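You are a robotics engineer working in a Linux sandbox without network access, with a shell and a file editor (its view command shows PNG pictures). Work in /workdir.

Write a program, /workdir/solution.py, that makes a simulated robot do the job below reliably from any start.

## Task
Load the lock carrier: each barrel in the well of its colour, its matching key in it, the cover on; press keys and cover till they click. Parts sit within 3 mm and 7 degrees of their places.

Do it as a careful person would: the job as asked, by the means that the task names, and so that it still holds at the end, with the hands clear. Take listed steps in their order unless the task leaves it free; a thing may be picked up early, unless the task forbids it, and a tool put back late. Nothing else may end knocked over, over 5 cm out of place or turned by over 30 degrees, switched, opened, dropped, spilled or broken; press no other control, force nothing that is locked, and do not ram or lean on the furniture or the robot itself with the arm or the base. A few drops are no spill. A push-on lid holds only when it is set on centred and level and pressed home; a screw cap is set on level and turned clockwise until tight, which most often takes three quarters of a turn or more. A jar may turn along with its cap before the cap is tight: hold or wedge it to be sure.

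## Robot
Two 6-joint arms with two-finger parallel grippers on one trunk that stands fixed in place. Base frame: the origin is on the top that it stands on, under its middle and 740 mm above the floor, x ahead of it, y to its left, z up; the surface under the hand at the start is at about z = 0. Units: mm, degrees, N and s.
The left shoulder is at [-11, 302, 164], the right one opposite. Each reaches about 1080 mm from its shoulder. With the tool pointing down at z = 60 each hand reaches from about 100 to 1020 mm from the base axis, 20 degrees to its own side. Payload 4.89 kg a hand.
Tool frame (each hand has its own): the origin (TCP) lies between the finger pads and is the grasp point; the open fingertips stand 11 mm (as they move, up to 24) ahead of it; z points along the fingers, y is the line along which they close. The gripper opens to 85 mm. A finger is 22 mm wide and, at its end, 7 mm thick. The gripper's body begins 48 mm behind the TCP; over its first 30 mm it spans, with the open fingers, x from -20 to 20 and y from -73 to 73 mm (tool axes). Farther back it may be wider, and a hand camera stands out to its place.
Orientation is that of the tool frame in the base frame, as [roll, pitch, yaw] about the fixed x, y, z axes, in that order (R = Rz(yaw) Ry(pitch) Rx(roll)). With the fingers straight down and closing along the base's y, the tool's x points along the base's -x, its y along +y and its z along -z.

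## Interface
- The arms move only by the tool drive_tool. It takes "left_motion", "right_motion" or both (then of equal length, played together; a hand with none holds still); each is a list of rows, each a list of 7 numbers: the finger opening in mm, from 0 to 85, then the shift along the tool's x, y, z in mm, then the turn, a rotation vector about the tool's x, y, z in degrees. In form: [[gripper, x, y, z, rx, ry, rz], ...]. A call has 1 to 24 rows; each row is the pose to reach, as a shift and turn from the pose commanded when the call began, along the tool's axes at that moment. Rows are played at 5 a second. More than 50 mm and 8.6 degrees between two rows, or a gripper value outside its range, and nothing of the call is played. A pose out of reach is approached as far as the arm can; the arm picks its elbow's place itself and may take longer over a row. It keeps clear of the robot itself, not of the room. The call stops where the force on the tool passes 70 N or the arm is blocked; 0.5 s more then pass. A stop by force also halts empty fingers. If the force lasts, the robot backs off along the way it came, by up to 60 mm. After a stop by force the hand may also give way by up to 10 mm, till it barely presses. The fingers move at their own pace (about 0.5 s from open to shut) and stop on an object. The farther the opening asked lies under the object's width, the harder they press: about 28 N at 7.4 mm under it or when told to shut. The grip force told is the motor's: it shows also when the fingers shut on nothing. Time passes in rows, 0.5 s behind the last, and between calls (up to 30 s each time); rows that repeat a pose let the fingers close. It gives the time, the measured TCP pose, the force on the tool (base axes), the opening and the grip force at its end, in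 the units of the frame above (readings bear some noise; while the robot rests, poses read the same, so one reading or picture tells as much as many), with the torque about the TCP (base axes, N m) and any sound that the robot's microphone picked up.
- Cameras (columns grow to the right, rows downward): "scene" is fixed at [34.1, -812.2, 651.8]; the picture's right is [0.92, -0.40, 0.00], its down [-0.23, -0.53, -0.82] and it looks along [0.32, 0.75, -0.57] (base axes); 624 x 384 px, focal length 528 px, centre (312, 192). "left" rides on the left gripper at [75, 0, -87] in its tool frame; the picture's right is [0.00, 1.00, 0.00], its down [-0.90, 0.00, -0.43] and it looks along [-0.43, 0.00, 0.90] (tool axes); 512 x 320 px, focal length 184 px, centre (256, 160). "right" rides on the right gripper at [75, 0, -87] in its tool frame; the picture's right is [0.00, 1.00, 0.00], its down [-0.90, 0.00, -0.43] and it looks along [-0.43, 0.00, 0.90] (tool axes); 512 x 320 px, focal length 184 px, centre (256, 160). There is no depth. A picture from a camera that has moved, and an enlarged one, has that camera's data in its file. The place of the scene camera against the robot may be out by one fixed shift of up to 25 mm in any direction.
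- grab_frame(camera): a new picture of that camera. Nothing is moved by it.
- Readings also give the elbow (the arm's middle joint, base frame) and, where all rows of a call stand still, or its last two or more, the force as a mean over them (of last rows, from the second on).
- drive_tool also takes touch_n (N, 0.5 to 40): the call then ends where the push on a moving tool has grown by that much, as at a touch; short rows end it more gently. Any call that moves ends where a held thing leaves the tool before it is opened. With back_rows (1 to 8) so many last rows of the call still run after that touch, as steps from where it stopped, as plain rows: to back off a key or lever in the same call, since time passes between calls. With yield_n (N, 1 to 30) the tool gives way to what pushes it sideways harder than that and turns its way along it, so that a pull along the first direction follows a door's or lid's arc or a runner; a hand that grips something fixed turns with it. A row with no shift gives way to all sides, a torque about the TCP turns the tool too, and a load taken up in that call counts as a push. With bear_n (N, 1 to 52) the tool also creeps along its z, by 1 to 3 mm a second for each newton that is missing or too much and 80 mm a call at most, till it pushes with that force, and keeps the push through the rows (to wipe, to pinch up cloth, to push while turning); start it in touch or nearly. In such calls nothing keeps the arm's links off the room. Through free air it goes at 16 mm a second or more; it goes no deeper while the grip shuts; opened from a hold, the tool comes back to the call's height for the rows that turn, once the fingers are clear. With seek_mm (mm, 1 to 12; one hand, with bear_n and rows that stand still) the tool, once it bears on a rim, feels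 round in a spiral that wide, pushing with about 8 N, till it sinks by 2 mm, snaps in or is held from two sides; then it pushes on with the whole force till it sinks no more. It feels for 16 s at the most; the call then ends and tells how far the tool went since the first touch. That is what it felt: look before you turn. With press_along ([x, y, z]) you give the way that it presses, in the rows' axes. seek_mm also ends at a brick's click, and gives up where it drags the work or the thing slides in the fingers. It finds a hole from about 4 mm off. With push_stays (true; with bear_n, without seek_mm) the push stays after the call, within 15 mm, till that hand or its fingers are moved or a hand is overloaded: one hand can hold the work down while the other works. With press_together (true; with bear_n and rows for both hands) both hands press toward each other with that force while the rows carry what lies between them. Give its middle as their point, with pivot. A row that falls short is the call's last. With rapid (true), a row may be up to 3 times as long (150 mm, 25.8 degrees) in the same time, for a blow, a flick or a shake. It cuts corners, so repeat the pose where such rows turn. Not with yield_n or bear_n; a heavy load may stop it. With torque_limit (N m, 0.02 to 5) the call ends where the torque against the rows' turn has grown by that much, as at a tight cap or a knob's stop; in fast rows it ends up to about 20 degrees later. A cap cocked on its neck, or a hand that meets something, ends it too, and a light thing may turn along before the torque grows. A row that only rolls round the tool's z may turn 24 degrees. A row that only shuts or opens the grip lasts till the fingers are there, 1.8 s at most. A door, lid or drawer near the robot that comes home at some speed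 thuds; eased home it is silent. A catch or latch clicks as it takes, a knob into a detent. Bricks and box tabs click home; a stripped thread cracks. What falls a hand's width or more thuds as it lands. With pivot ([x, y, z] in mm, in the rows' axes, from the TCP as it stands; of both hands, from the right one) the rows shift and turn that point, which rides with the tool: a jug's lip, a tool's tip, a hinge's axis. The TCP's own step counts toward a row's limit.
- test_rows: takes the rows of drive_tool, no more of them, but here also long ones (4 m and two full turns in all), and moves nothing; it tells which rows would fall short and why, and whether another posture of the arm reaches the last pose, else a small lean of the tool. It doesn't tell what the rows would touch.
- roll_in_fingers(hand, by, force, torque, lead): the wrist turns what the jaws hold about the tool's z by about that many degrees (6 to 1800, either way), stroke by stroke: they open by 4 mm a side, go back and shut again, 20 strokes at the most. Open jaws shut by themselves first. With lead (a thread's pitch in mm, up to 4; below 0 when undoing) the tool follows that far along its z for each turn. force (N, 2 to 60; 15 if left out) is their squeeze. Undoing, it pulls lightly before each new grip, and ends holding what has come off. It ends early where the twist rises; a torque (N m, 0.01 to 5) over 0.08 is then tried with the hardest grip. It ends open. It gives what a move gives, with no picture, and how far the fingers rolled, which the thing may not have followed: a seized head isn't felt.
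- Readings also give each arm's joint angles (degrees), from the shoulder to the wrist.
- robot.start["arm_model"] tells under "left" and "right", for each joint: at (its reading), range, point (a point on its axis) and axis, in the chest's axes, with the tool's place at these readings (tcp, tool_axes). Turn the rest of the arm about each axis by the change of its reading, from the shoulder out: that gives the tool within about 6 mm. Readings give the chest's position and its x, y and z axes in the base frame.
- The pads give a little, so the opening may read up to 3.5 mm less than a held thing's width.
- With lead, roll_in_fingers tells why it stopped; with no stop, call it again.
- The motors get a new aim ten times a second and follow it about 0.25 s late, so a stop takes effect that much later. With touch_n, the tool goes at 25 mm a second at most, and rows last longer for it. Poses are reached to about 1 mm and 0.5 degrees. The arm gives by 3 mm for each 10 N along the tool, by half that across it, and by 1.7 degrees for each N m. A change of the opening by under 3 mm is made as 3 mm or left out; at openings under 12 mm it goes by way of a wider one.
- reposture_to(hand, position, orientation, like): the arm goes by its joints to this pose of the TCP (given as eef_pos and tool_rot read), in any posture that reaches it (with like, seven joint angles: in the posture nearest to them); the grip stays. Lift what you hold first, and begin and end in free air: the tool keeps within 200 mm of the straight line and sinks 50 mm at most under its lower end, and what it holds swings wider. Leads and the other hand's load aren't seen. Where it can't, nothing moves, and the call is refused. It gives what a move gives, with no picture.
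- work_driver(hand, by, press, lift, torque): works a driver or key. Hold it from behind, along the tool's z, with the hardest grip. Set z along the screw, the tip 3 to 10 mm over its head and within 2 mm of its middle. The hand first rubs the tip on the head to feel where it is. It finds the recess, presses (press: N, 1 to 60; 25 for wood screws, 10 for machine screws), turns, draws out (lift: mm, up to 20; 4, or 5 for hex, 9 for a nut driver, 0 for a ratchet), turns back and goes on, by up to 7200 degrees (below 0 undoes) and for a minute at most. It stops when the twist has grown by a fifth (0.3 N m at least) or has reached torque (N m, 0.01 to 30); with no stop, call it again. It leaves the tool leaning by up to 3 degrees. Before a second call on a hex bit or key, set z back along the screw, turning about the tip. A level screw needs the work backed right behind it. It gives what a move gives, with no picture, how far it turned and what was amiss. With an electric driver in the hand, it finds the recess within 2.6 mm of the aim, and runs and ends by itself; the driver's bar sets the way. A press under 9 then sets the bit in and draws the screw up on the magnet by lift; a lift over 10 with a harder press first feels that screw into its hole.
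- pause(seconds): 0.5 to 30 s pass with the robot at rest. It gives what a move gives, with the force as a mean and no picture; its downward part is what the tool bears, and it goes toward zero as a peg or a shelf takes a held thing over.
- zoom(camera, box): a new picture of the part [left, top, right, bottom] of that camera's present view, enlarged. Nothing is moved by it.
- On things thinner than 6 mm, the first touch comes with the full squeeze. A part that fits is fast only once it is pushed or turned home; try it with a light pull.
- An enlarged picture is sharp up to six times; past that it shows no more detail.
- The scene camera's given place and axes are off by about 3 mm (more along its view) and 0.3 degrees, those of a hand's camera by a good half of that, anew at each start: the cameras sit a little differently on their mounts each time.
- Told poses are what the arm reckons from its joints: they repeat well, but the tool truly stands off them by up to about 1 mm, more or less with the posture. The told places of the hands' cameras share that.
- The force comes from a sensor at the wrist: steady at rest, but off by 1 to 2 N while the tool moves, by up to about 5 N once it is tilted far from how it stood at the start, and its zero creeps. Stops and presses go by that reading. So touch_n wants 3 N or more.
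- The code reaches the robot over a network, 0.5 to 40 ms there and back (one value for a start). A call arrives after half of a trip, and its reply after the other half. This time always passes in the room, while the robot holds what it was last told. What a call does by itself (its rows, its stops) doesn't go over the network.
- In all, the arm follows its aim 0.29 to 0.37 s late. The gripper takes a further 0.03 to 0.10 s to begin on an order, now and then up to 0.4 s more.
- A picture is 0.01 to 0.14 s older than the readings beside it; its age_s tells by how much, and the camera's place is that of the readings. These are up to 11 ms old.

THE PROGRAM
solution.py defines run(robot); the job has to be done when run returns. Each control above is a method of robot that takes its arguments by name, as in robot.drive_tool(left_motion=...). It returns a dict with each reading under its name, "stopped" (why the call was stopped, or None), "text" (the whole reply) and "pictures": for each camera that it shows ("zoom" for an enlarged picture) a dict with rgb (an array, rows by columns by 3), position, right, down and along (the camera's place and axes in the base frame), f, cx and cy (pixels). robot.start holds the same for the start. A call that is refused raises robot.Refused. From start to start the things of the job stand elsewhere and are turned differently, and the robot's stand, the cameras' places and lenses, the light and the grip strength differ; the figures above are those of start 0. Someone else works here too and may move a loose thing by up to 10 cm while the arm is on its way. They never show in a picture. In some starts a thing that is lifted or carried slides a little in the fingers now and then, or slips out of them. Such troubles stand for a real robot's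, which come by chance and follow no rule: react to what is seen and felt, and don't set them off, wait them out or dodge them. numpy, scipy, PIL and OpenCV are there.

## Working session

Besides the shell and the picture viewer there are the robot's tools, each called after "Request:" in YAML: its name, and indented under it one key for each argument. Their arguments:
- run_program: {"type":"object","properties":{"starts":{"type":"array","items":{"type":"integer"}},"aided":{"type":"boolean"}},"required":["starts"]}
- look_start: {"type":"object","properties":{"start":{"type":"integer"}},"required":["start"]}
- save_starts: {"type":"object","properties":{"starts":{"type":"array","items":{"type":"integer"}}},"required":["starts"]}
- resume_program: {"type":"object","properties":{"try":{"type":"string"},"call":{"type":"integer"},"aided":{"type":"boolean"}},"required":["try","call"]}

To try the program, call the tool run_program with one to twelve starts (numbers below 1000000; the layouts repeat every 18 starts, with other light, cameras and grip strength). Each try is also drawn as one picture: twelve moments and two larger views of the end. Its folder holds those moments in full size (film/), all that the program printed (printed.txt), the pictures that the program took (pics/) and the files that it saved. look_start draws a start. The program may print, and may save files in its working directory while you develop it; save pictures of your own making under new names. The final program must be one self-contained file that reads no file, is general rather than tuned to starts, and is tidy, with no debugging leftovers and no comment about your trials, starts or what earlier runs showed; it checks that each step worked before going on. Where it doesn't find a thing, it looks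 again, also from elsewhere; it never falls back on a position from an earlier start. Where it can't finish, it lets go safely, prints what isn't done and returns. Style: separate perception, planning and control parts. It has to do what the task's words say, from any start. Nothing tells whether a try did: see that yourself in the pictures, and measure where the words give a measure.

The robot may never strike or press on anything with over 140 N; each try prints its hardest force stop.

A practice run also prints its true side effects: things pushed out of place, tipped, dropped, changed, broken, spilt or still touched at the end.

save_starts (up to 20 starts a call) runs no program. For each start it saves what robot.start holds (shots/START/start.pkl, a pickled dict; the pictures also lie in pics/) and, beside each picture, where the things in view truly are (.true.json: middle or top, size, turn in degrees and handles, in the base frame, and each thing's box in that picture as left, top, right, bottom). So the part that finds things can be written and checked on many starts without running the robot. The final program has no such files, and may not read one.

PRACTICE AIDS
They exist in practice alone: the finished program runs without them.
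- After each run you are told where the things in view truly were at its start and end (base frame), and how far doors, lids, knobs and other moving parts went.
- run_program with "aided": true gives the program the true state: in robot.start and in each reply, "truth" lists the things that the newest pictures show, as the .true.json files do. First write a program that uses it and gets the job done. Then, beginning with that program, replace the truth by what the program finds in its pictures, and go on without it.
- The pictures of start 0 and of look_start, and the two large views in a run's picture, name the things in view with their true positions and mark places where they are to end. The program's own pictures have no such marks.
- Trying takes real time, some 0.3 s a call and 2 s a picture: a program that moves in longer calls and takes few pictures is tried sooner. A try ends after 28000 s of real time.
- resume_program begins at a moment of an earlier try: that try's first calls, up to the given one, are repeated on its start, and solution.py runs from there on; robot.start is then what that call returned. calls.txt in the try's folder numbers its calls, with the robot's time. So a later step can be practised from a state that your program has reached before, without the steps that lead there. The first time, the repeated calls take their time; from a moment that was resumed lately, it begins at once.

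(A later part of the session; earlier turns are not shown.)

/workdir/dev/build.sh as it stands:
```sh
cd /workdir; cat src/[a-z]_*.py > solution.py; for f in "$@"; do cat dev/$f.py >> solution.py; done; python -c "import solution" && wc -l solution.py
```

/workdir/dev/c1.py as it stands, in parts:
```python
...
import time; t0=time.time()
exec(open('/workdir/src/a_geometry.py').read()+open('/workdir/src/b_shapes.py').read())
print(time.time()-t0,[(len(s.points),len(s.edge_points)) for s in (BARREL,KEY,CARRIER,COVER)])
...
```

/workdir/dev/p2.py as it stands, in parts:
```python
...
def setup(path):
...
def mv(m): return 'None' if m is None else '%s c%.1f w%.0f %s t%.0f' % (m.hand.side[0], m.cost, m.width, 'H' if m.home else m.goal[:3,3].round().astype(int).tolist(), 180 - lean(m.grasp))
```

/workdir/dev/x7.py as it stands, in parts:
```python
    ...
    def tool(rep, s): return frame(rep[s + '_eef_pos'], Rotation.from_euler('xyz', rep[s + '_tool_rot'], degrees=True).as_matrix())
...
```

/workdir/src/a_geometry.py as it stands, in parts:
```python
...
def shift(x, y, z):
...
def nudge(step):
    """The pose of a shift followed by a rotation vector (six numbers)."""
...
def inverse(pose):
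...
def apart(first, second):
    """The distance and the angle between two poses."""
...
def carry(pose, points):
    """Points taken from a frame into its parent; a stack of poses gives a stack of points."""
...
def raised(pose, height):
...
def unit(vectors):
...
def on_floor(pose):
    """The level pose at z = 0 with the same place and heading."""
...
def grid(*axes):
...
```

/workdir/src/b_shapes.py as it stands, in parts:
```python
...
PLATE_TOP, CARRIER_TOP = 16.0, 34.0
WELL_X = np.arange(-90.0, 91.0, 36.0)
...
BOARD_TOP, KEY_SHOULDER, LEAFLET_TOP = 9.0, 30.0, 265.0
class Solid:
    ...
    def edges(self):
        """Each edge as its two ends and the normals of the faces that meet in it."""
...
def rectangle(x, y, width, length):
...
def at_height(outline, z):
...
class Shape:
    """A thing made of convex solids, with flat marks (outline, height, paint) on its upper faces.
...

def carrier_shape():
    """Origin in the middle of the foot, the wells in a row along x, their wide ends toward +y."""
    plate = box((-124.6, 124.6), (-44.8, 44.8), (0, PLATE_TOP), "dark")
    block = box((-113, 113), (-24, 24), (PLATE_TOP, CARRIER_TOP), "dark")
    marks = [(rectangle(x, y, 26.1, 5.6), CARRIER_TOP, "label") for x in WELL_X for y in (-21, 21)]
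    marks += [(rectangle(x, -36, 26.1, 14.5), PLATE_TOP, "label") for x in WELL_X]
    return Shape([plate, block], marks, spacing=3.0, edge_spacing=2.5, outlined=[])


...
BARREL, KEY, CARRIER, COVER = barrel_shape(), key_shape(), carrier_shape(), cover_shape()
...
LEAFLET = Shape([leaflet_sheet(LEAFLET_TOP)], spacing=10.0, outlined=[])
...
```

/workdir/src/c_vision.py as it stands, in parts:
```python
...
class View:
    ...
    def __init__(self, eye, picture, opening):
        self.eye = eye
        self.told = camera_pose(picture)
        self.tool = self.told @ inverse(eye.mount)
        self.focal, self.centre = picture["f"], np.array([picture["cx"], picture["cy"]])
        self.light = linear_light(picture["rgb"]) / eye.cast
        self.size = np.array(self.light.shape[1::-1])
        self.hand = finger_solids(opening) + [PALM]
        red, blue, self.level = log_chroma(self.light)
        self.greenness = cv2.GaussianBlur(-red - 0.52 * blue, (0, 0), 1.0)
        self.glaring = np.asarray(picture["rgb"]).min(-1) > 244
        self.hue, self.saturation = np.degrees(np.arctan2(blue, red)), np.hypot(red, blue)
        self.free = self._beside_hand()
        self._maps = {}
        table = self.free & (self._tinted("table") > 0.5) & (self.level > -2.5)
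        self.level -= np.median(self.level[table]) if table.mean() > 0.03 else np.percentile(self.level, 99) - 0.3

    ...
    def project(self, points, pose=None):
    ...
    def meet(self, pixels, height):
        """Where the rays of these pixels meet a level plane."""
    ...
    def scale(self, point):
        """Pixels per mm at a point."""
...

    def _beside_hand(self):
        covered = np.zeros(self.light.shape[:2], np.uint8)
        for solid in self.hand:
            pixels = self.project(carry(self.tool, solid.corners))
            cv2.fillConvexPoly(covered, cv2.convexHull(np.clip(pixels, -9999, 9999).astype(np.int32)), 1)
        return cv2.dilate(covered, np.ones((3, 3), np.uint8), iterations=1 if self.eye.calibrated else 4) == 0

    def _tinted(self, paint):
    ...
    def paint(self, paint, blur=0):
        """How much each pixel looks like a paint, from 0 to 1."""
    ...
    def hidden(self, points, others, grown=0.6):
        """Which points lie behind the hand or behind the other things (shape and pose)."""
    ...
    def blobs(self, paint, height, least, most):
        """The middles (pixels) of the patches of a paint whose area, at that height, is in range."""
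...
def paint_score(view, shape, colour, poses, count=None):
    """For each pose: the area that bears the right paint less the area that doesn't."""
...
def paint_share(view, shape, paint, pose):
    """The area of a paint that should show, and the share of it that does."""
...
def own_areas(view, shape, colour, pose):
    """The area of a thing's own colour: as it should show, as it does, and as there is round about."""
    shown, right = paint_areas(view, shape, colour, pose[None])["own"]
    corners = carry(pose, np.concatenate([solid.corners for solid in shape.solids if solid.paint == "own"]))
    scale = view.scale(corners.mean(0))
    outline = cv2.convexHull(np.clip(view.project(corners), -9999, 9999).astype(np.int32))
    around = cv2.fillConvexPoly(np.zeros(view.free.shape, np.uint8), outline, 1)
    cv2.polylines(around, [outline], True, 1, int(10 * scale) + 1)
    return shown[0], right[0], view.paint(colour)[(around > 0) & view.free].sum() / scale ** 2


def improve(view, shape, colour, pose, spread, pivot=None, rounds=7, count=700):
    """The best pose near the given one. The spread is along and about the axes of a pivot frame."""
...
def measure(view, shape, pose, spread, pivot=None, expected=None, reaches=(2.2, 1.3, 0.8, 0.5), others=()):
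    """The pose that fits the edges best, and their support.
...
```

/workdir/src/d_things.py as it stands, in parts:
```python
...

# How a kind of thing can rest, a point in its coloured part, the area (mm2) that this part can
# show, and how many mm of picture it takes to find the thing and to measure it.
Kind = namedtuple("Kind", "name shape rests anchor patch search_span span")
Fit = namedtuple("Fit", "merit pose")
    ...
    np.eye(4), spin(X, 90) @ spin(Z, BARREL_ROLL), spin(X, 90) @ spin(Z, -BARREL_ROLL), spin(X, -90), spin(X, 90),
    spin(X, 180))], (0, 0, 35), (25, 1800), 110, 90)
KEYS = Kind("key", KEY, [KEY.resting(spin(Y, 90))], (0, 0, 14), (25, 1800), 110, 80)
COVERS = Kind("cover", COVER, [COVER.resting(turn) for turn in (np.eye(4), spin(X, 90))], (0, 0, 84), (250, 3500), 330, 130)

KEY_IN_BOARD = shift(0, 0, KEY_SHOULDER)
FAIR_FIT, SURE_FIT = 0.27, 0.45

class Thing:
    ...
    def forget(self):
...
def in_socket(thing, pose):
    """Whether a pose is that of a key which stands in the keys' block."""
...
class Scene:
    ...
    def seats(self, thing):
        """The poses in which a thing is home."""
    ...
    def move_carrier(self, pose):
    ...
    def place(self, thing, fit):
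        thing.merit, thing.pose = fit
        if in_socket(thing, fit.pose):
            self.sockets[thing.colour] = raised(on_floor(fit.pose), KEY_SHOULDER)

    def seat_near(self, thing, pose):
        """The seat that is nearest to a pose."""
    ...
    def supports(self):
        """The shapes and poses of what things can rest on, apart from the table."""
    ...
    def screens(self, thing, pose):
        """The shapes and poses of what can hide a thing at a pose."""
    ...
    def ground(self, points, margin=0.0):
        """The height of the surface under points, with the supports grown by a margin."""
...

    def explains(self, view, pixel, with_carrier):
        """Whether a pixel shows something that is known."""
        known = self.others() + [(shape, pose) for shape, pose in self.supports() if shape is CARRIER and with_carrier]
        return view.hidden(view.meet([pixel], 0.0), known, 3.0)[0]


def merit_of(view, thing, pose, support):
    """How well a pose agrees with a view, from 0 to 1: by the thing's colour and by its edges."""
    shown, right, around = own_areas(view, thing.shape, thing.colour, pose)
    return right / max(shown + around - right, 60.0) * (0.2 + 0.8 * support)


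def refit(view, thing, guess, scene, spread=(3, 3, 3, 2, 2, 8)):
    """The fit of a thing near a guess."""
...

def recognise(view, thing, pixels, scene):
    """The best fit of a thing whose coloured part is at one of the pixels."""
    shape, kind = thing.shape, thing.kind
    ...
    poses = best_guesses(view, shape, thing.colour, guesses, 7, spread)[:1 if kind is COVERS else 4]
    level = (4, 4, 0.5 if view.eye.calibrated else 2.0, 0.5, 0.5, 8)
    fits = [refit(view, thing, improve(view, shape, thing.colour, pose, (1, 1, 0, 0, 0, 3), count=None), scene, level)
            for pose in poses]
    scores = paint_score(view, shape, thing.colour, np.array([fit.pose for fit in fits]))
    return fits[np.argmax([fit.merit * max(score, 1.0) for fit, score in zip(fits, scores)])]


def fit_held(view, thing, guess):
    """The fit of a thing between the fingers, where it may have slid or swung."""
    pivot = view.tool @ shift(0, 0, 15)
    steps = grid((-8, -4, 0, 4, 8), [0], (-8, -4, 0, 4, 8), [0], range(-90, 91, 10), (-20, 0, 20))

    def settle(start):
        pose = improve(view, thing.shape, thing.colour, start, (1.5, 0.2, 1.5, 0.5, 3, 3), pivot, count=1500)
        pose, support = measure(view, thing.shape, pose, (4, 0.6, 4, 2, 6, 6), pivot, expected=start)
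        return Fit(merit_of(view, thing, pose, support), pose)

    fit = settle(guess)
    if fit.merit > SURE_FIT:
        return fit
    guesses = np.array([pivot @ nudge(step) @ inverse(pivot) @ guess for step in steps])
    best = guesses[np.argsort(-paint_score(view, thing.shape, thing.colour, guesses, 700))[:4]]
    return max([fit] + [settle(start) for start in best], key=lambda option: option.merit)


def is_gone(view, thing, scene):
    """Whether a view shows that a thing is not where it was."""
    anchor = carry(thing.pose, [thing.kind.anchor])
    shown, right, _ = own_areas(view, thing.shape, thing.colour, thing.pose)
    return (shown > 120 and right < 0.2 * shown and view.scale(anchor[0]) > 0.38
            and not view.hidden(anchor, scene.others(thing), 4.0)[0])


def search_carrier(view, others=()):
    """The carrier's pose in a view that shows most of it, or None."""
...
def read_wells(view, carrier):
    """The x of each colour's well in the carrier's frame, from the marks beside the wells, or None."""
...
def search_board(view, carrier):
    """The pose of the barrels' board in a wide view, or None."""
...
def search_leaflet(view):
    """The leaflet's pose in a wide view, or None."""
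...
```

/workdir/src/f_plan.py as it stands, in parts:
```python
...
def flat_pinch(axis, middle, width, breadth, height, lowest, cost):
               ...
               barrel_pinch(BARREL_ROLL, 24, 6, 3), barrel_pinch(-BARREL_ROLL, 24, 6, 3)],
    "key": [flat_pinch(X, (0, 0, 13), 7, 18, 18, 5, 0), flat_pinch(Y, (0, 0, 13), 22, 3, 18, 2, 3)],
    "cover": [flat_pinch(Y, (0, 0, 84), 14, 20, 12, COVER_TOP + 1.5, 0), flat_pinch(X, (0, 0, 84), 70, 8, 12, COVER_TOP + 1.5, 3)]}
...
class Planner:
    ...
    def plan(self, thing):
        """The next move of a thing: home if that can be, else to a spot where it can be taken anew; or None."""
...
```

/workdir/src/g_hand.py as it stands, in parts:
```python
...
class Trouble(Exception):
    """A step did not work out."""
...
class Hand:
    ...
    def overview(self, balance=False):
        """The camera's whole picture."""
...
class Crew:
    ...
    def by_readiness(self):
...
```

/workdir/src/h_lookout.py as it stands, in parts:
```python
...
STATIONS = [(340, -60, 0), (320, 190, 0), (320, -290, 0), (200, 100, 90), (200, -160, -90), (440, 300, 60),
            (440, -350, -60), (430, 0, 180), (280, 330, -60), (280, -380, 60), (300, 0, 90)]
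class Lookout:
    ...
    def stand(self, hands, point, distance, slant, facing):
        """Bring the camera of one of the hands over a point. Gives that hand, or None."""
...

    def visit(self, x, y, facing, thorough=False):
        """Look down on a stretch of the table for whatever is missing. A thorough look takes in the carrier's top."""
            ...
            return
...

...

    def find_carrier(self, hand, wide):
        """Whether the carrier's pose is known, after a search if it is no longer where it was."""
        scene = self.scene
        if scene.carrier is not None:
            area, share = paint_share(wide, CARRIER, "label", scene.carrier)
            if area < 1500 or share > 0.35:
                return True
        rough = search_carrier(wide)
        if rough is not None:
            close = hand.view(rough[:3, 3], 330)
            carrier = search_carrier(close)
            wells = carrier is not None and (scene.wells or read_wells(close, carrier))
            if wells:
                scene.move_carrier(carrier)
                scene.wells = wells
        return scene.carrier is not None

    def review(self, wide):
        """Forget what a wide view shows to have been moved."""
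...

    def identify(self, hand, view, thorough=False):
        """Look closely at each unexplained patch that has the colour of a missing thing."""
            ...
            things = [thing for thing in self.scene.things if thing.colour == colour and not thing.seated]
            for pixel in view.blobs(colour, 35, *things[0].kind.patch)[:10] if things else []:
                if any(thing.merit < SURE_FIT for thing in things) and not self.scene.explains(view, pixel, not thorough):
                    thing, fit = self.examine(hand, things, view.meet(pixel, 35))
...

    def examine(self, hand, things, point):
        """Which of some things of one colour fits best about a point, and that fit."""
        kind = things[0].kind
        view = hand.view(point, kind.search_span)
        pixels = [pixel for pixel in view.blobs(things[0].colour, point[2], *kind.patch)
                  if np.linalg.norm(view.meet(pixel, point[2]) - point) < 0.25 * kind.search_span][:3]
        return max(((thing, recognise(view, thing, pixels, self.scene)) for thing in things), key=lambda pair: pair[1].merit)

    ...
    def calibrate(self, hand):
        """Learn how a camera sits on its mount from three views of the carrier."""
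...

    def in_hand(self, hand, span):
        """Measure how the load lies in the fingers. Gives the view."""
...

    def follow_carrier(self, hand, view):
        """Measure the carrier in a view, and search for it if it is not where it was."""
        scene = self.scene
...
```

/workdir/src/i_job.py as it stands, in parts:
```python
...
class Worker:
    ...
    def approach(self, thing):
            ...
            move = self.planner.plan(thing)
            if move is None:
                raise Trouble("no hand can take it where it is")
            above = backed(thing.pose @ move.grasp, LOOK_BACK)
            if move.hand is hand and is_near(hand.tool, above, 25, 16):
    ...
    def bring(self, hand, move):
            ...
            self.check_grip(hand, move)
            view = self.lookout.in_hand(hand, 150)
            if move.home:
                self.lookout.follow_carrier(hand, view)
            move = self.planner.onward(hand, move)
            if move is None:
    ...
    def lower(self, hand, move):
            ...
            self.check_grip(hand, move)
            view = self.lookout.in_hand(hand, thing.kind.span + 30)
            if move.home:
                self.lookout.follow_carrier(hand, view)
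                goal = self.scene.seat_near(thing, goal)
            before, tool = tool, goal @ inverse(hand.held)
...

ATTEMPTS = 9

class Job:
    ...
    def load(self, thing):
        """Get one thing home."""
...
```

```bash
cd /workdir; python - <<'E'
def sub(p,*pairs):
    s=open(p).read()
    for a,b in pairs:
        assert s.count(a)==1,(p,a,s.count(a))
        s=s.replace(a,b)
    open(p,'w').write(s)
def cut(p,a,b,new):
    s=open(p).read(); i=s.index(a); j=s.index(b,i) if b else len(s); open(p,'w').write(s[:i]+new+s[j:])

sub('src/c_vision.py',
('''    def _beside_hand(self):
        covered = np.zeros(self.light.shape[:2], np.uint8)
        for solid in self.hand:
            pixels = self.project(carry(self.tool, solid.corners))
            cv2.fillConvexPoly(covered, cv2.convexHull(np.clip(pixels, -9999, 9999).astype(np.int32)), 1)
        return cv2.dilate(covered, np.ones((3, 3), np.uint8), iterations=1 if self.eye.calibrated else 4) == 0
''','''    def covered(self, bodies, border):
        """The pixels that convex bodies (their corners) cover, with a border of some pixels."""
        mask = np.zeros(self.light.shape[:2], np.uint8)
        for corners in bodies:
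            outline = cv2.convexHull(np.clip(self.project(corners), -9999, 9999).astype(np.int32))
            cv2.fillConvexPoly(mask, outline, 1)
            cv2.polylines(mask, [outline], True, 1, int(2 * border) + 1)
        return mask > 0

    def blank(self, paint, bodies):
        """From now on, take no notice of a paint where these bodies (their corners) are."""
        if bodies:
            kept = self.paint(paint) * ~self.covered(bodies, 2.0 * self.scale(bodies[0][0]) + 1)
            self._maps = {key: likeness for key, likeness in self._maps.items() if key[0] != paint} | {(paint, 0): kept}
'''),
("        self.free = self._beside_hand()\n","        self.free = ~self.covered([carry(self.tool, solid.corners) for solid in self.hand], 1 if eye.calibrated else 4)\n"),
('''    outline = cv2.convexHull(np.clip(view.project(corners), -9999, 9999).astype(np.int32))
    around = cv2.fillConvexPoly(np.zeros(view.free.shape, np.uint8), outline, 1)
    cv2.polylines(around, [outline], True, 1, int(10 * scale) + 1)
    return shown[0], right[0], view.paint(colour)[(around > 0) & view.free].sum() / scale ** 2
''','''    return shown[0], right[0], view.paint(colour)[view.covered([corners], 5 * scale) & view.free].sum() / scale ** 2
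'''))

sub('src/b_shapes.py',
('''    marks = [(rectangle(x, y, 26.1, 5.6), CARRIER_TOP, "label") for x in WELL_X for y in (-21, 21)]
    marks += [(rectangle(x, -36, 26.1, 14.5), PLATE_TOP, "label") for x in WELL_X]
    return Shape([plate, block], marks, spacing=3.0, edge_spacing=2.5, outlined=[])
''','''    marks = [(*label, "label") for x in WELL_X for label in well_labels(x)]
    return Shape([plate, block], marks, spacing=3.0, edge_spacing=2.5, outlined=[])
'''),
('''def carrier_shape():''','''def well_labels(x):
    """The outlines and heights of the coloured labels beside a well."""
    return [(rectangle(x, y, 26.1, 5.6), CARRIER_TOP) for y in (-21, 21)] + [(rectangle(x, -36, 26.1, 14.5), PLATE_TOP)]


def carrier_shape():'''))

sub('src/d_things.py',
('''        thing.merit, thing.pose = fit
        if in_socket(thing, fit.pose):
            self.sockets[thing.colour] = raised(on_floor(fit.pose), KEY_SHOULDER)
''','''        corners = carry(fit.pose, thing.shape.corners)
        sinking = self.ground(corners, -3).max() - corners[:, 2].min()
        if in_socket(thing, fit.pose):
            self.sockets[thing.colour] = raised(on_floor(fit.pose), KEY_SHOULDER)
        thing.merit, thing.pose = fit.merit, raised(fit.pose, sinking if abs(sinking) < 3 else 0)
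'''),
('''    def explains(self, view, pixel, with_carrier):
        """Whether a pixel shows something that is known."""
        known = self.others() + [(shape, pose) for shape, pose in self.supports() if shape is CARRIER and with_carrier]
        return view.hidden(view.meet([pixel], 0.0), known, 3.0)[0]
''','''    def explains(self, view, pixel, colour):
        """Whether a pixel of a colour shows something that is known."""
        known = [(thing.shape, thing.pose) for thing in self.things
                 if thing.pose is not None and (thing.colour == colour or not thing.seated)]
        return view.hidden(view.meet([pixel], 0.0), known + ([] if self.leaflet is None else [(LEAFLET, self.leaflet)]), 3.0)[0]

    def fixtures(self, colour):
        """The corners of what has a colour on the carrier: its labels, its lettering and the things that are home."""
        if colour not in self.wells:
            return []
        bodies = [at_height(*label) for label in well_labels(self.wells[colour])]
        bodies += [grid((-105, 105), [-24], (PLATE_TOP + 4, CARRIER_TOP - 4))] if colour == "white" else []
        return [carry(self.carrier, corners) for corners in bodies] + [
            carry(thing.pose, solid.corners) for thing in self.things if thing.seated and thing.colour == colour
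            for solid in thing.shape.solids if solid.paint == "own"]
'''),
("FAIR_FIT, SURE_FIT = 0.27, 0.45","FAIR_FIT, SURE_FIT = 0.27, 0.45"),
('''    return (shown > 120 and right < 0.2 * shown and view.scale(anchor[0]) > 0.38
            and not view.hidden(anchor, scene.others(thing), 4.0)[0])
''','''    return (shown * view.scale(anchor[0]) ** 2 > 90 and around < 0.2 * shown
            and not view.hidden(anchor, scene.others(thing), 4.0)[0])
'''),
("    shown, right, _ = own_areas(view, thing.shape, thing.colour, thing.pose)","    shown, _, around = own_areas(view, thing.shape, thing.colour, thing.pose)"),
("    level = (4, 4, 0.5 if view.eye.calibrated else 2.0, 0.5, 0.5, 8)\n","    level = (4, 4, 0.5, 0.5, 0.5, 8)\n"))
cut('src/d_things.py','def merit_of','def recognise','''def refit(view, thing, guess, spread, others=(), pivot=None, alone=True):
    """The fit of a thing near a guess. Its merit, from 0 to 1, goes by the thing's colour and by its edges.

    Where the thing is alone, more of its colour round about counts against the fit.
    """
    pose, support = measure(view, thing.shape, guess, spread, pivot, others=others)
    shown, right, around = own_areas(view, thing.shape, thing.colour, pose)
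    return Fit(right / max(shown + alone * (around - right), 60.0) * (0.2 + 0.8 * support), pose)


''')
sub('src/d_things.py',
('''    fits = [refit(view, thing, improve(view, shape, thing.colour, pose, (1, 1, 0, 0, 0, 3), count=None), scene, level)
            for pose in poses]
''','''    fits = [refit(view, thing, improve(view, shape, thing.colour, pose, (1, 1, 0, 0, 0, 3), count=None), level,
                  scene.screens(thing, pose)) for pose in poses]
'''))
cut('src/d_things.py','def fit_held','def is_gone','''def fit_held(view, thing, guess):
    """The fit of a thing between the fingers. It is taken to have slid far only if that fits clearly better."""
    pivot, spread = view.tool @ shift(0, 0, 15), (3, 0.6, 3, 1.5, 4, 4)
    fit = refit(view, thing, guess, spread, pivot=pivot, alone=False)
    if fit.merit > 0.7:
        return fit
    steps = grid((-8, -4, 0, 4, 8), [0], (-8, -4, 0, 4, 8), [0], range(-90, 91, 10), (-20, 0, 20))
    guesses = np.array([pivot @ nudge(step) @ inverse(pivot) @ guess for step in steps])
    for start in [guess, *guesses[np.argsort(-paint_score(view, thing.shape, thing.colour, guesses, 700))[:4]]]:
        start = improve(view, thing.shape, thing.colour, start, (2, 0.2, 2, 0.5, 4, 4), pivot, count=1500)
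        other = refit(view, thing, start, spread, pivot=pivot, alone=False)
        if other.merit > fit.merit + (0.03 if apart(other.pose, guess)[1] < 8 else 0.1):
            fit = other
    return fit


''')
sub('src/f_plan.py',
("flat_pinch(X, (0, 0, 13), 7, 18, 18, 5, 0), flat_pinch(Y, (0, 0, 13), 22, 3, 18, 2, 3)","flat_pinch(Y, (0, 0, 13), 22, 3, 18, 4, 0), flat_pinch(X, (0, 0, 13), 7, 18, 18, 5, 6)"))

cut('src/h_lookout.py','    def visit(','    def find_carrier','''    def overlook(self, x, y, facing):
        """Look down on a stretch of the table and see to the large things. Gives the hand that looks, or None."""
        scene, hand = self.scene, self.stand(self.crew.by_readiness(), (x, y, 0), 450, 9.5, facing)
        if hand is not None:
            wide = hand.overview(balance=True)
            self.review(wide)
            self.find_carrier(hand, wide)
            if scene.leaflet is None:
                scene.leaflet = search_leaflet(wide)
            if scene.board is None and scene.carrier is not None and hand.eye.calibrated:
                scene.board = search_board(wide, scene.carrier)
        return hand

    def visit(self, x, y, facing):
        """Search a stretch of the table for whatever is missing."""
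        hand = self.overlook(x, y, facing)
        for side in (1, -1) if hand else ():
            self.identify(hand, hand.view((x, y, 0) + side * 105 * unit(hand.tool[:3, 0] * (1, 1, 0)), 290))

    def survey(self):
        """Find the carrier and all the things."""
        for station in STATIONS:
            hand = self.overlook(*station)
            if self.scene.carrier is not None:
                break
        else:
            raise Trouble("the carrier is nowhere to be seen")
        self.calibrate(hand)
        for k, station in enumerate(STATIONS):
            if k < 3 or any(thing.pose is None for thing in self.scene.things):
                self.visit(*station)

    def find(self, thing, near):
        """Find a thing again that was last seen near a point."""
        nearby = [] if near is None else [(*near[:2], facing) for facing in (0, 100, -100)]
        for station in nearby + STATIONS:
            if thing.pose is None:
                self.visit(*station)
        if thing.pose is None:
            raise Trouble("it is nowhere to be seen")

''')
cut('src/h_lookout.py','    def find_carrier','    def review','''    def find_carrier(self, hand, wide):
        """Search a wide view for the carrier, unless it is where it was."""
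        scene = self.scene
        if scene.carrier is not None:
            area, share = paint_share(wide, CARRIER, "label", scene.carrier)
            if area < 1500 or share > 0.35:
                return
        rough = search_carrier(wide, scene.others())
        if rough is not None:
            close = hand.view(rough[:3, 3], 330)
            carrier = search_carrier(close, scene.others())
            wells = carrier is not None and (scene.wells or read_wells(close, carrier))
            if wells:
                scene.move_carrier(carrier)
                scene.wells = wells

''')
sub('src/h_lookout.py',
("def identify(self, hand, view, thorough=False):","def identify(self, hand, view):"),
('''            for pixel in view.blobs(colour, 35, *things[0].kind.patch)[:10] if things else []:
''','''            view.blank(colour, self.scene.fixtures(colour))
            for pixel in view.blobs(colour, 35, *things[0].kind.patch)[:10] if things else []:
'''),
("self.scene.explains(view, pixel, not thorough)","self.scene.explains(view, pixel, colour)"),
('''        kind = things[0].kind
        view = hand.view(point, kind.search_span)
        pixels = [pixel for pixel in view.blobs(things[0].colour, point[2], *kind.patch)
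''','''        kind, colour = things[0].kind, things[0].colour
        view = hand.view(point, kind.search_span)
        view.blank(colour, self.scene.fixtures(colour))
        pixels = [pixel for pixel in view.blobs(colour, point[2], *kind.patch)
'''))
cut('src/h_lookout.py','    def in_hand(',None,'''    def in_hand(self, hand):
        """Measure how the load lies in the fingers."""
        thing, guess = hand.load, hand.tool @ hand.held
        view = hand.view(carry(guess, thing.kind.held_point), thing.kind.held_span)
        fit = fit_held(view, thing, guess)
        if fit.merit < FAIR_FIT:
            raise Trouble("it does not lie in the fingers as it should")
        hand.held = inverse(view.tool) @ fit.pose

    def follow_carrier(self, hand, point):
        """Measure the carrier round a point, and search for it if it is not where it was. Gives the view."""
        scene, view = self.scene, hand.view(point, 130)
        others = scene.others(hand.load) + ([(hand.load.shape, hand.tool @ hand.held)] if hand.load else [])
        carrier = follow_carrier(view, scene.carrier, others)
        if carrier is None:
            carrier = search_carrier(hand.overview(), others)
        if carrier is None:
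            raise Trouble("the carrier is no longer where it was")
        scene.move_carrier(carrier)
        return view

    def in_seat(self, hand, thing):
        """From just above the carrier: measure a thing that has been let go at its seat."""
        scene, view = self.scene, hand.view(carry(thing.pose, thing.kind.anchor), thing.kind.held_span)
        fits = [refit(view, thing, guess, (1, 1, 0.5, 2, 2, 3), scene.screens(thing, guess), alone=False)
                for guess in (thing.pose, scene.seat_near(thing, thing.pose))]
        fit = max(fits, key=lambda option: option.merit)
        if fit.merit < FAIR_FIT:
            thing.forget()
            raise Trouble("it is not seen in its place")
        scene.place(thing, fit)
''')
sub('src/h_lookout.py',
('''search for it if it is not where it was. Gives the view."""''','''search for it if it is not where it was."""'''),
('''        scene.move_carrier(carrier)
        return view
''','''        scene.move_carrier(carrier)
'''))
sub('src/d_things.py',
('''# How a kind of thing can rest, a point in its coloured part, the area (mm2) that this part can
# show, and how many mm of picture it takes to find the thing and to measure it.
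Kind = namedtuple("Kind", "name shape rests anchor patch search_span span")''','''# How a kind of thing can rest, a point in its coloured part, the area (mm2) that this part can show,
# how many mm of picture it takes to find the thing, and where and how widely to look at it in the fingers.
Kind = namedtuple("Kind", "name shape rests anchor patch search_span held_point held_span")'''),
("(0, 0, 35), (25, 1800), 110, 90)","(0, 0, 35), (25, 1800), 110, (0, 0, 24), 70)"),
("(0, 0, 14), (25, 1800), 110, 80)","(0, 0, 14), (25, 1800), 110, (0, 0, 5), 60)"),
("(0, 0, 84), (250, 3500), 330, 130)","(0, 0, 84), (250, 3500), 330, (0, 0, 84), 110)"))
sub('src/i_job.py',
('''            view = self.lookout.in_hand(hand, 150)
            if move.home:
                self.lookout.follow_carrier(hand, view)
''','''            self.lookout.in_hand(hand)
            if move.home:
                self.lookout.follow_carrier(hand, move.goal[:3, 3])
'''),
('''            view = self.lookout.in_hand(hand, thing.kind.span + 30)
            if move.home:
                self.lookout.follow_carrier(hand, view)
''','''            self.lookout.in_hand(hand)
            if move.home:
                self.lookout.follow_carrier(hand, goal[:3, 3])
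'''),
('''            if move is None:
                raise Trouble("no hand can take it where it is")''','''            if move is None:
                thing.forget()
                raise Trouble("no hand can take it where it is")'''))
E
sed -i 's/^ATTEMPTS = 9/ATTEMPTS = 9/' src/i_job.py; sh dev/build.sh hook; python - <<'E'
exec(open('/workdir/dev/p2.py').read())
for r in ('014_start2','014_start0'):
    S,C=setup('/workdir/runs/%s/scene.pkl'%r); out=[]
    for t in S.things:
        if t.pose is not None: S.place(t,Fit(1,t.pose))
    for t in S.things:
        t0=time.time(); m=C.planner.plan(t); out.append('%s:%s(%.0fs)'%(t.colour[0]+t.kind.name[0],mv(m),time.time()-t0)); t.pose=S.seats(t)[0]; t.seated=True
    print(r,' | '.join(out))
E
```

```text
1965 solution.py
014_start2 rb:l c5.1 w17 H t15(1s) | bb:l c6.5 w33 H t0(1s) | gb:l c5.1 w33 H t0(2s) | yb:None(1s) | pb:l c6.2 w33 H t0(2s) | wb:l c5.9 w33 H t0(2s) | rk:l c5.3 w22 H t0(1s) | bk:l c5.4 w22 H t0(1s) | gk:l c14.3 w7 H t15(0s) | yk:l c6.6 w22 H t0(1s) | pk:r c11.0 w22 H t30(0s) | wk:r c6.1 w22 H t0(1s) | mc:l c1.5 w14 H t0(1s)
014_start0 rb:l c3.4 w17 H t0(2s) | bb:l c5.7 w17 H t0(1s) | gb:l c5.3 w17 H t0(2s) | yb:l c5.2 w33 H t0(1s) | pb:l c5.3 w17 H t0(2s) | wb:l c5.8 w17 H t0(2s) | rk:l c4.6 w22 H t0(1s) | bk:r c8.2 w22 H t0(1s) | gk:r c13.1 w22 H t30(0s) | yk:l c4.0 w22 H t0(1s) | pk:r c8.7 w22 H t15(0s) | wk:r c7.2 w22 H t0(1s) | mc:l c10.9 w70 [420, 330, 0] t90(2s)
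```

```bash
cd /workdir; ls; ls src dev runs | head -100; wc -l src/*.py; cat dev/build.sh
```

```text
dev
pics
runs
shots
solution.py
src
start0
survey.py
survey.txt
dev:
build.sh
c1.py
cal4.pkl
hook.py
layouts.json
m1.py
m2.py
m3.py
mont.py
off.py
p1.py
p2.py
p3.py
r1.py
r2.py
reachS.pkl
t1.py
t2.py
t3.py
t4.py
t5.py
t6.py
tools.py
x1.py
x2.py
x3.py
x4.py
x5.py
x6.py
x7.py
x8.py
xlib.py

runs:
002_start1
003_start0
004_start0
005_start0
006_start20
006_start22
006_start25
006_start28
007_start19
007_start32
007_start33
007_start35
008_start0
009_start2
010_start0
011_start36
011_start37
012_start36
013_start38
013_start41
013_start43
013_start47
013_start50
013_start52
013_start53
014_start0
014_start2

src:
a_geometry.py
b_shapes.py
c_vision.py
d_things.py
e_arm.py
f_plan.py
g_hand.py
h_lookout.py
i_job.py
  113 src/a_geometry.py
  236 src/b_shapes.py
  352 src/c_vision.py
  239 src/d_things.py
  163 src/e_arm.py
  194 src/f_plan.py
  159 src/g_hand.py
  178 src/h_lookout.py
  260 src/i_job.py
 1894 total
cd /workdir; cat src/[a-z]_*.py > solution.py; for f in "$@"; do cat dev/$f.py >> solution.py; done; python -c "import solution" && wc -l solution.py
```

```bash
cd /workdir; cat src/a_geometry.py src/b_shapes.py
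```

```text
"""Load the lock carrier: barrels into their wells, keys into the barrels, the cover on top.

The file has five parts: geometry, the shapes of the things, perception, planning and control,
followed by the job that ties them together. Lengths are in mm, angles in degrees, forces in N.
A pose is a 4 x 4 matrix in the base frame unless its name says otherwise.
"""
import contextlib
import functools
import itertools
from collections import namedtuple

import cv2
import numpy as np
from scipy import ndimage
from scipy.optimize import least_squares
from scipy.spatial import ConvexHull
from scipy.spatial.transform import Rotation

# ======================================================================================
# Geometry
# ======================================================================================

X, Y, Z = np.eye(3)


def frame(position=(0, 0, 0), rotation=np.eye(3)):
    pose = np.eye(4)
    pose[:3, :3], pose[:3, 3] = rotation, position
    return pose


def shift(x, y, z):
    return frame((x, y, z))


def spin(axis, degrees):
    return frame(rotation=Rotation.from_rotvec(np.radians(degrees) * np.asarray(axis)).as_matrix())


def nudge(step):
    """The pose of a shift followed by a rotation vector (six numbers)."""
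    return frame(step[:3], Rotation.from_rotvec(np.radians(step[3:6])).as_matrix())


def inverse(pose):
    return frame(-pose[:3, :3].T @ pose[:3, 3], pose[:3, :3].T)


def offset(start, end):
    """The six numbers for which start @ nudge(numbers) is end."""
    relative = inverse(start) @ end
    return np.r_[relative[:3, 3], np.degrees(Rotation.from_matrix(relative[:3, :3]).as_rotvec())]


def apart(first, second):
    """The distance and the angle between two poses."""
    step = offset(first, second)
    return np.linalg.norm(step[:3]), np.linalg.norm(step[3:])


def carry(pose, points):
    """Points taken from a frame into its parent; a stack of poses gives a stack of points."""
    if pose.ndim == 2:
        return np.asarray(points) @ pose[:3, :3].T + pose[:3, 3]
    return np.asarray(points) @ pose[:, :3, :3].transpose(0, 2, 1) + pose[:, None, :3, 3]


def raised(pose, height):
    return shift(0, 0, height) @ pose


def unit(vectors):
    return vectors / np.maximum(np.linalg.norm(vectors, axis=-1, keepdims=True), 1e-9)


def dot(first, second):
    return (first * second).sum(-1)


def ramp(values, low, high):
    return np.clip((values - low) / (high - low), 0, 1)


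def heading(vector):
    return np.degrees(np.arctan2(vector[1], vector[0]))


def lean(poses):
    """The angle between the z axis of a pose and the upward vertical."""
    return np.degrees(np.arccos(np.clip(poses[..., 2, 2], -1, 1)))


def on_floor(pose):
    """The level pose at z = 0 with the same place and heading."""
    return shift(*pose[:2, 3], 0) @ spin(Z, heading(pose[:3, 0]))


def between(start, end, stride, turn):
    """Poses on the straight way from start (left out) to end, no more than a stride and a turn apart."""
    step, (distance, angle) = offset(start, end), apart(start, end)
    count = int(max(distance / stride, angle / turn)) + 1
    return [start @ nudge(step * k / count) for k in range(1, count + 1)]


def spread_out(places, headings):
    """A level pose for every place and heading."""
    poses = np.tile(np.array([spin(Z, angle) for angle in headings]), (len(places), 1, 1))
    poses[:, :3, 3] = np.repeat(places, len(headings), axis=0)
    return poses


def grid(*axes):
    return np.array(list(itertools.product(*axes)), float)


# ======================================================================================
# Shapes
# ======================================================================================

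COLOURS = ("red", "blue", "green", "yellow", "purple", "white")

BARREL_HEIGHT, SLEEVE_FOOT, KEYWAY_Y = 41.0, 25.0, 8.0
BARREL_ROLL = np.degrees(np.arccos(3.5 / 19.5))
KEY_HEAD, KEY_BLADE = 24.0, 20.0
PLATE_TOP, CARRIER_TOP = 16.0, 34.0
WELL_X = np.arange(-90.0, 91.0, 36.0)
COVER_TOP, HANDLE_TOP = 75.0, 93.0
BOARD_TOP, KEY_SHOULDER, LEAFLET_TOP = 9.0, 30.0, 265.0


class Solid:
    """A convex body."""

    def __init__(self, corners, paint=None):
        self.corners, self.paint = np.asarray(corners, float), paint
        self.hull = ConvexHull(self.corners)
        self.planes = np.unique(self.hull.equations.round(5), axis=0)
        self.low, self.high = self.corners.min(0), self.corners.max(0)

    def moved(self, pose):
        return Solid(carry(pose, self.corners), self.paint)

    def distance(self, points):
        """A lower bound of the distance to the body; negative inside."""
        return (points @ self.planes[:, :3].T + self.planes[:, 3]).max(-1)

    def hides(self, points, eye, margin=0.0):
        """Which points lie behind the body, grown by the margin, as seen from the eye."""
        at_eye = self.planes[:, :3] @ eye + self.planes[:, 3] - margin
        slope = (points - eye) @ self.planes[:, :3].T
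        with np.errstate(divide="ignore", invalid="ignore"):
            crossing = -at_eye / slope
        enters = np.where(slope < 0, crossing, 0).max(-1)
        leaves = np.where(slope >= 0, crossing, 1).min(-1)
        return np.maximum(enters, 0) < np.minimum(leaves, 1)

    def surface(self, spacing):
        """Evenly spread points of the surface, their normals and the area that each stands for."""
        triangles = self.corners[self.hull.simplices]
        sides = triangles[:, 1:] - triangles[:, :1]
        areas = np.linalg.norm(np.cross(sides[:, 0], sides[:, 1]), axis=1) / 2
        count = int(areas.sum() / spacing ** 2) + 1
        index = np.arange(count) + 0.5
        chosen = np.searchsorted(np.cumsum(areas), index * areas.sum() / count)
        weights = np.outer(index, (0.7548777, 0.5698403)) % 1
        weights = np.where(weights.sum(1, keepdims=True) > 1, 1 - weights, weights)
        points = triangles[chosen, 0] + np.einsum("ij,ijk->ik", weights, sides[chosen])
        return points, self.hull.equations[chosen, :3], np.full(count, areas.sum() / count)

    def edges(self):
        """Each edge as its two ends and the normals of the faces that meet in it."""
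        normals = self.hull.equations[:, :3]
        for face, (corners, neighbours) in enumerate(zip(self.hull.simplices, self.hull.neighbors)):
            for k, other in enumerate(neighbours):
                if other > face and normals[face] @ normals[other] < 0.9999:
                    yield (*self.corners[np.delete(corners, k)], normals[face], normals[other])


def box(xs, ys, zs, paint=None):
    return Solid(grid(xs, ys, zs), paint)


def rounded_box(xs, ys, zs, radius, paint):
    ball = unit(grid(*[(-1, -0.4, 0, 0.4, 1)] * 3))
    ball = ball[np.abs(ball).sum(1) > 0.5]
    middles = grid(*[(low + radius, high - radius) for low, high in (xs, ys, zs)])
    return Solid(np.unique((middles[:, None] + radius * ball).reshape(-1, 3).round(4), axis=0), paint)


def ring(radius, y, sides=32):
    angles = np.arange(sides) * 2 * np.pi / sides
    return np.c_[radius * np.cos(angles), y + radius * np.sin(angles)]


def rectangle(x, y, width, length):
    return np.array([x, y]) + np.array([(-1, -1), (1, -1), (1, 1), (-1, 1)]) * (width / 2, length / 2)


def at_height(outline, z):
    return np.c_[outline, np.full(len(outline), z)]


def prism(outline, low, high, paint=None):
    return Solid(np.r_[at_height(outline, low), at_height(outline, high)], paint)


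def skin(solids, spacing):
    """Points all over some solids."""
    return np.concatenate([np.r_[solid.corners, solid.surface(spacing)[0]] for solid in solids])


class Shape:
    """A thing made of convex solids, with flat marks (outline, height, paint) on its upper faces.

    It is kept as painted points of its surface, which serve to find it in a picture, as points
    along its edges, which serve to measure it, and as plain blocks, which the hands keep clear of.
    """

    def __init__(self, solids, marks=(), spacing=2.0, edge_spacing=1.0, outlined=None):
        self.solids = solids
        self.corners = np.concatenate([solid.corners for solid in solids])
        self.middle = (self.corners.min(0) + self.corners.max(0)) / 2
        self.radius = np.linalg.norm(self.corners - self.middle, axis=1).max()
        self.spacing = spacing
        self.opaque = [solid for solid in solids if solid.paint != "glass"]
        self.blocks = [solid if len(solid.planes) <= 6 else box(*zip(solid.low, solid.high)) for solid in solids]
        self.skin = skin(self.blocks, 3 * spacing)
        self._sample_surface(marks, spacing)
        self._sample_edges(solids if outlined is None else outlined, marks, edge_spacing)

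    def _buried(self, points, paint=None):
        return np.any([solid.distance(points) < -0.01 for solid in self.solids if paint in (None, solid.paint)], axis=0)

    def _sample_surface(self, marks, spacing):
        samples = [solid.surface(spacing * (1 if solid in self.opaque else 4)) for solid in self.solids]
        points, normals, areas = (np.concatenate(part) for part in zip(*samples))
        paints = np.repeat([solid.paint for solid in self.solids], [len(s[0]) for s in samples]).astype(object)
        for outline, z, paint in marks:
            paints[prism(outline, z - 0.1, z + 0.1).distance(points) < 0] = paint
        bare = ~self._buried(points + 0.3 * normals)
        order = np.random.default_rng(0).permutation(np.flatnonzero(bare))
        self.points, self.normals, self.areas, self.paints = (a[order] for a in (points, normals, areas, paints))

    def _sample_edges(self, solids, marks, spacing):
        edges = [(*edge, edge[2] @ edge[3] < 0.6, solid.paint) for solid in solids for edge in solid.edges()]
        for outline, z, _ in marks:
            corners = at_height(outline, z)
            edges += [(a, b, Z, Z, True, None) for a, b in zip(corners, np.roll(corners, 1, axis=0))]
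        rows = [np.zeros((0, 13))]
        for a, b, first, second, sharp, paint in edges:
            count = max(1, round(np.linalg.norm(b - a) / spacing))
            points = a + np.outer((np.arange(count) + 0.5) / count, b - a)
            lost = self._buried(points + 0.15 * unit(first + second))
            if paint and sharp:
                lost |= self._buried(points + 0.15 * (first - second), paint)
                lost |= self._buried(points + 0.15 * (second - first), paint)
            rows.append(np.c_[points, np.tile(np.r_[unit(b - a), first, second, sharp], (count, 1))][~lost])
        rows = np.concatenate(rows)
        self.edge_points, self.edge_tangents = rows[:, :3], rows[:, 3:6]
        self.edge_normals, self.edge_sharp = rows[:, 6:12].reshape(-1, 2, 3), rows[:, 12] > 0

    def visible_edges(self, eye):
        """The edge points that show from an eye in the shape's frame: creases and the outline."""
        facing = np.einsum("ijk,ik->ij", self.edge_normals, eye - self.edge_points) > 0
        shown = np.flatnonzero(np.where(self.edge_sharp, facing.any(1), facing[:, 0] != facing[:, 1]))
        for solid in self.opaque:
            shown = shown[~solid.hides(self.edge_points[shown], eye, -0.05)]
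        return shown

    def resting(self, rotation):
        """The shape turned like this, with its middle over the origin and its foot at z = 0."""
        middle = carry(rotation, self.middle)
        return shift(-middle[0], -middle[1], -carry(rotation, self.corners)[:, 2].min()) @ rotation


def barrel_shape():
    """Origin in the middle of the foot, the round end with the keyway toward +y."""
    def profile(less):
        return ring(8.5 - less, KEYWAY_Y), np.r_[ring(5 - less / 2, -11.5 + less / 2, 16), rectangle(0, 0, 10 - less, 8)]
    solids = [prism(outline, 0, SLEEVE_FOOT, "brass") for outline in profile(0)]
    solids += [prism(outline, SLEEVE_FOOT, BARREL_HEIGHT, "own") for outline in profile(0.2)]
    marks = [(ring(6.6, KEYWAY_Y), BARREL_HEIGHT, "brass"), (rectangle(0, KEYWAY_Y, 5.65, 11.1), BARREL_HEIGHT, "hole")]
    return Shape(solids, marks, spacing=1.8)


def key_shape():
    """Origin at the shoulder, the blade toward -z, the flat sides facing along x."""
    blade = np.r_[grid((-1.25, 1.25), (-4, 4), (0, 3 - KEY_BLADE)), grid((-1.25, 1.25), (-1.8, 1.8), [-KEY_BLADE])]
    return Shape([rounded_box((-3.5, 3.5), (-11, 11), (0, KEY_HEAD), 2.0, "own"), Solid(blade, "steel")], spacing=1.4)


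def well_labels(x):
    """The outlines and heights of the coloured labels beside a well."""
    return [(rectangle(x, y, 26.1, 5.6), CARRIER_TOP) for y in (-21, 21)] + [(rectangle(x, -36, 26.1, 14.5), PLATE_TOP)]


def carrier_shape():
    """Origin in the middle of the foot, the wells in a row along x, their wide ends toward +y."""
    plate = box((-124.6, 124.6), (-44.8, 44.8), (0, PLATE_TOP), "dark")
    block = box((-113, 113), (-24, 24), (PLATE_TOP, CARRIER_TOP), "dark")
    marks = [(*label, "label") for x in WELL_X for label in well_labels(x)]
    return Shape([plate, block], marks, spacing=3.0, edge_spacing=2.5, outlined=[])


def cover_shape():
    """Origin in the middle of the open rim. Only the handle is opaque."""
    handle = rounded_box((-35, 35), (-7, 7), (COVER_TOP, HANDLE_TOP), 3.0, "own")
    shell = box((-117, 117), (-28, 28), (0, COVER_TOP), "glass")
    return Shape([handle, shell], spacing=2.5, edge_spacing=1.5, outlined=[handle])


def board_shape():
    """The barrels' board, with its dark mat. Origin in the middle of the foot."""
    mat = (rectangle(0, 0, 180, 240), BOARD_TOP, "dark")
    return Shape([box((-95, 95), (-125, 125), (0, BOARD_TOP), "wood")], [mat], spacing=6.0, edge_spacing=4.0, outlined=[])


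def leaflet_sheet(height):
    """The leaflet on its stand, up to a height. Origin in the middle of its front foot, leaning back toward +x."""
    back = height * np.tan(np.radians(30))
    return Solid(np.r_[grid((0, 35), (-210, 210), [0]), grid((back, back + 35), (-210, 210), [height])], "print")


BARREL, KEY, CARRIER, COVER = barrel_shape(), key_shape(), carrier_shape(), cover_shape()
BOARD = board_shape()
LEAFLET = Shape([leaflet_sheet(LEAFLET_TOP)], spacing=10.0, outlined=[])
LEAFLET_FOOT = Shape([leaflet_sheet(35), box((-30, 30), (-260, 260), (-1, 0), "table")], spacing=5.0, outlined=[])
KEY_SOCKET = Shape([box((-34, 34), (-40, 40), (-KEY_SHOULDER, 0), "wood")], spacing=8.0, outlined=[])


def fingertip(opening):
    """How far the fingertips stand ahead of the TCP."""
    return np.sqrt(57.0 ** 2 - (opening / 2 - 5.5) ** 2) - 32.4


def finger_solids(opening):
    """The fingers and their links in the tool frame."""
    tip, half = fingertip(opening), opening / 2
    pad = grid((-11, 11), (half, half + 7.5), (tip - 38, tip))
    back = grid((-7.5, 7.5), (half + 7, half + 13), (tip - 38, tip - 5))
    link = np.r_[grid((-14, 14), (half + 1, half + 20), [tip - 37]), grid((-17, 17), [half + 32], [tip - 47]),
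                 grid((-20, 20), (8, 69), [-80])]
    return [Solid(corners * (1, side, 1)) for corners in (pad, back, link) for side in (1, -1)]


PALM = box((-20, 20), (-42, 42), (-98, -47))
HAND_BODY = [PALM, prism(ring(38, 0, 12), -215, -96), box((-56, -28), (-18, 18), (-124, -80)),
             box((-14, 14), (-14, 14), (-14, 14)).moved(shift(81, 0, -99) @ spin(Y, -25.5)),
             Solid(np.r_[grid([36], (-7, 7), (-127, -112)), grid([72], (-7, 7), (-112, -97))])]
```

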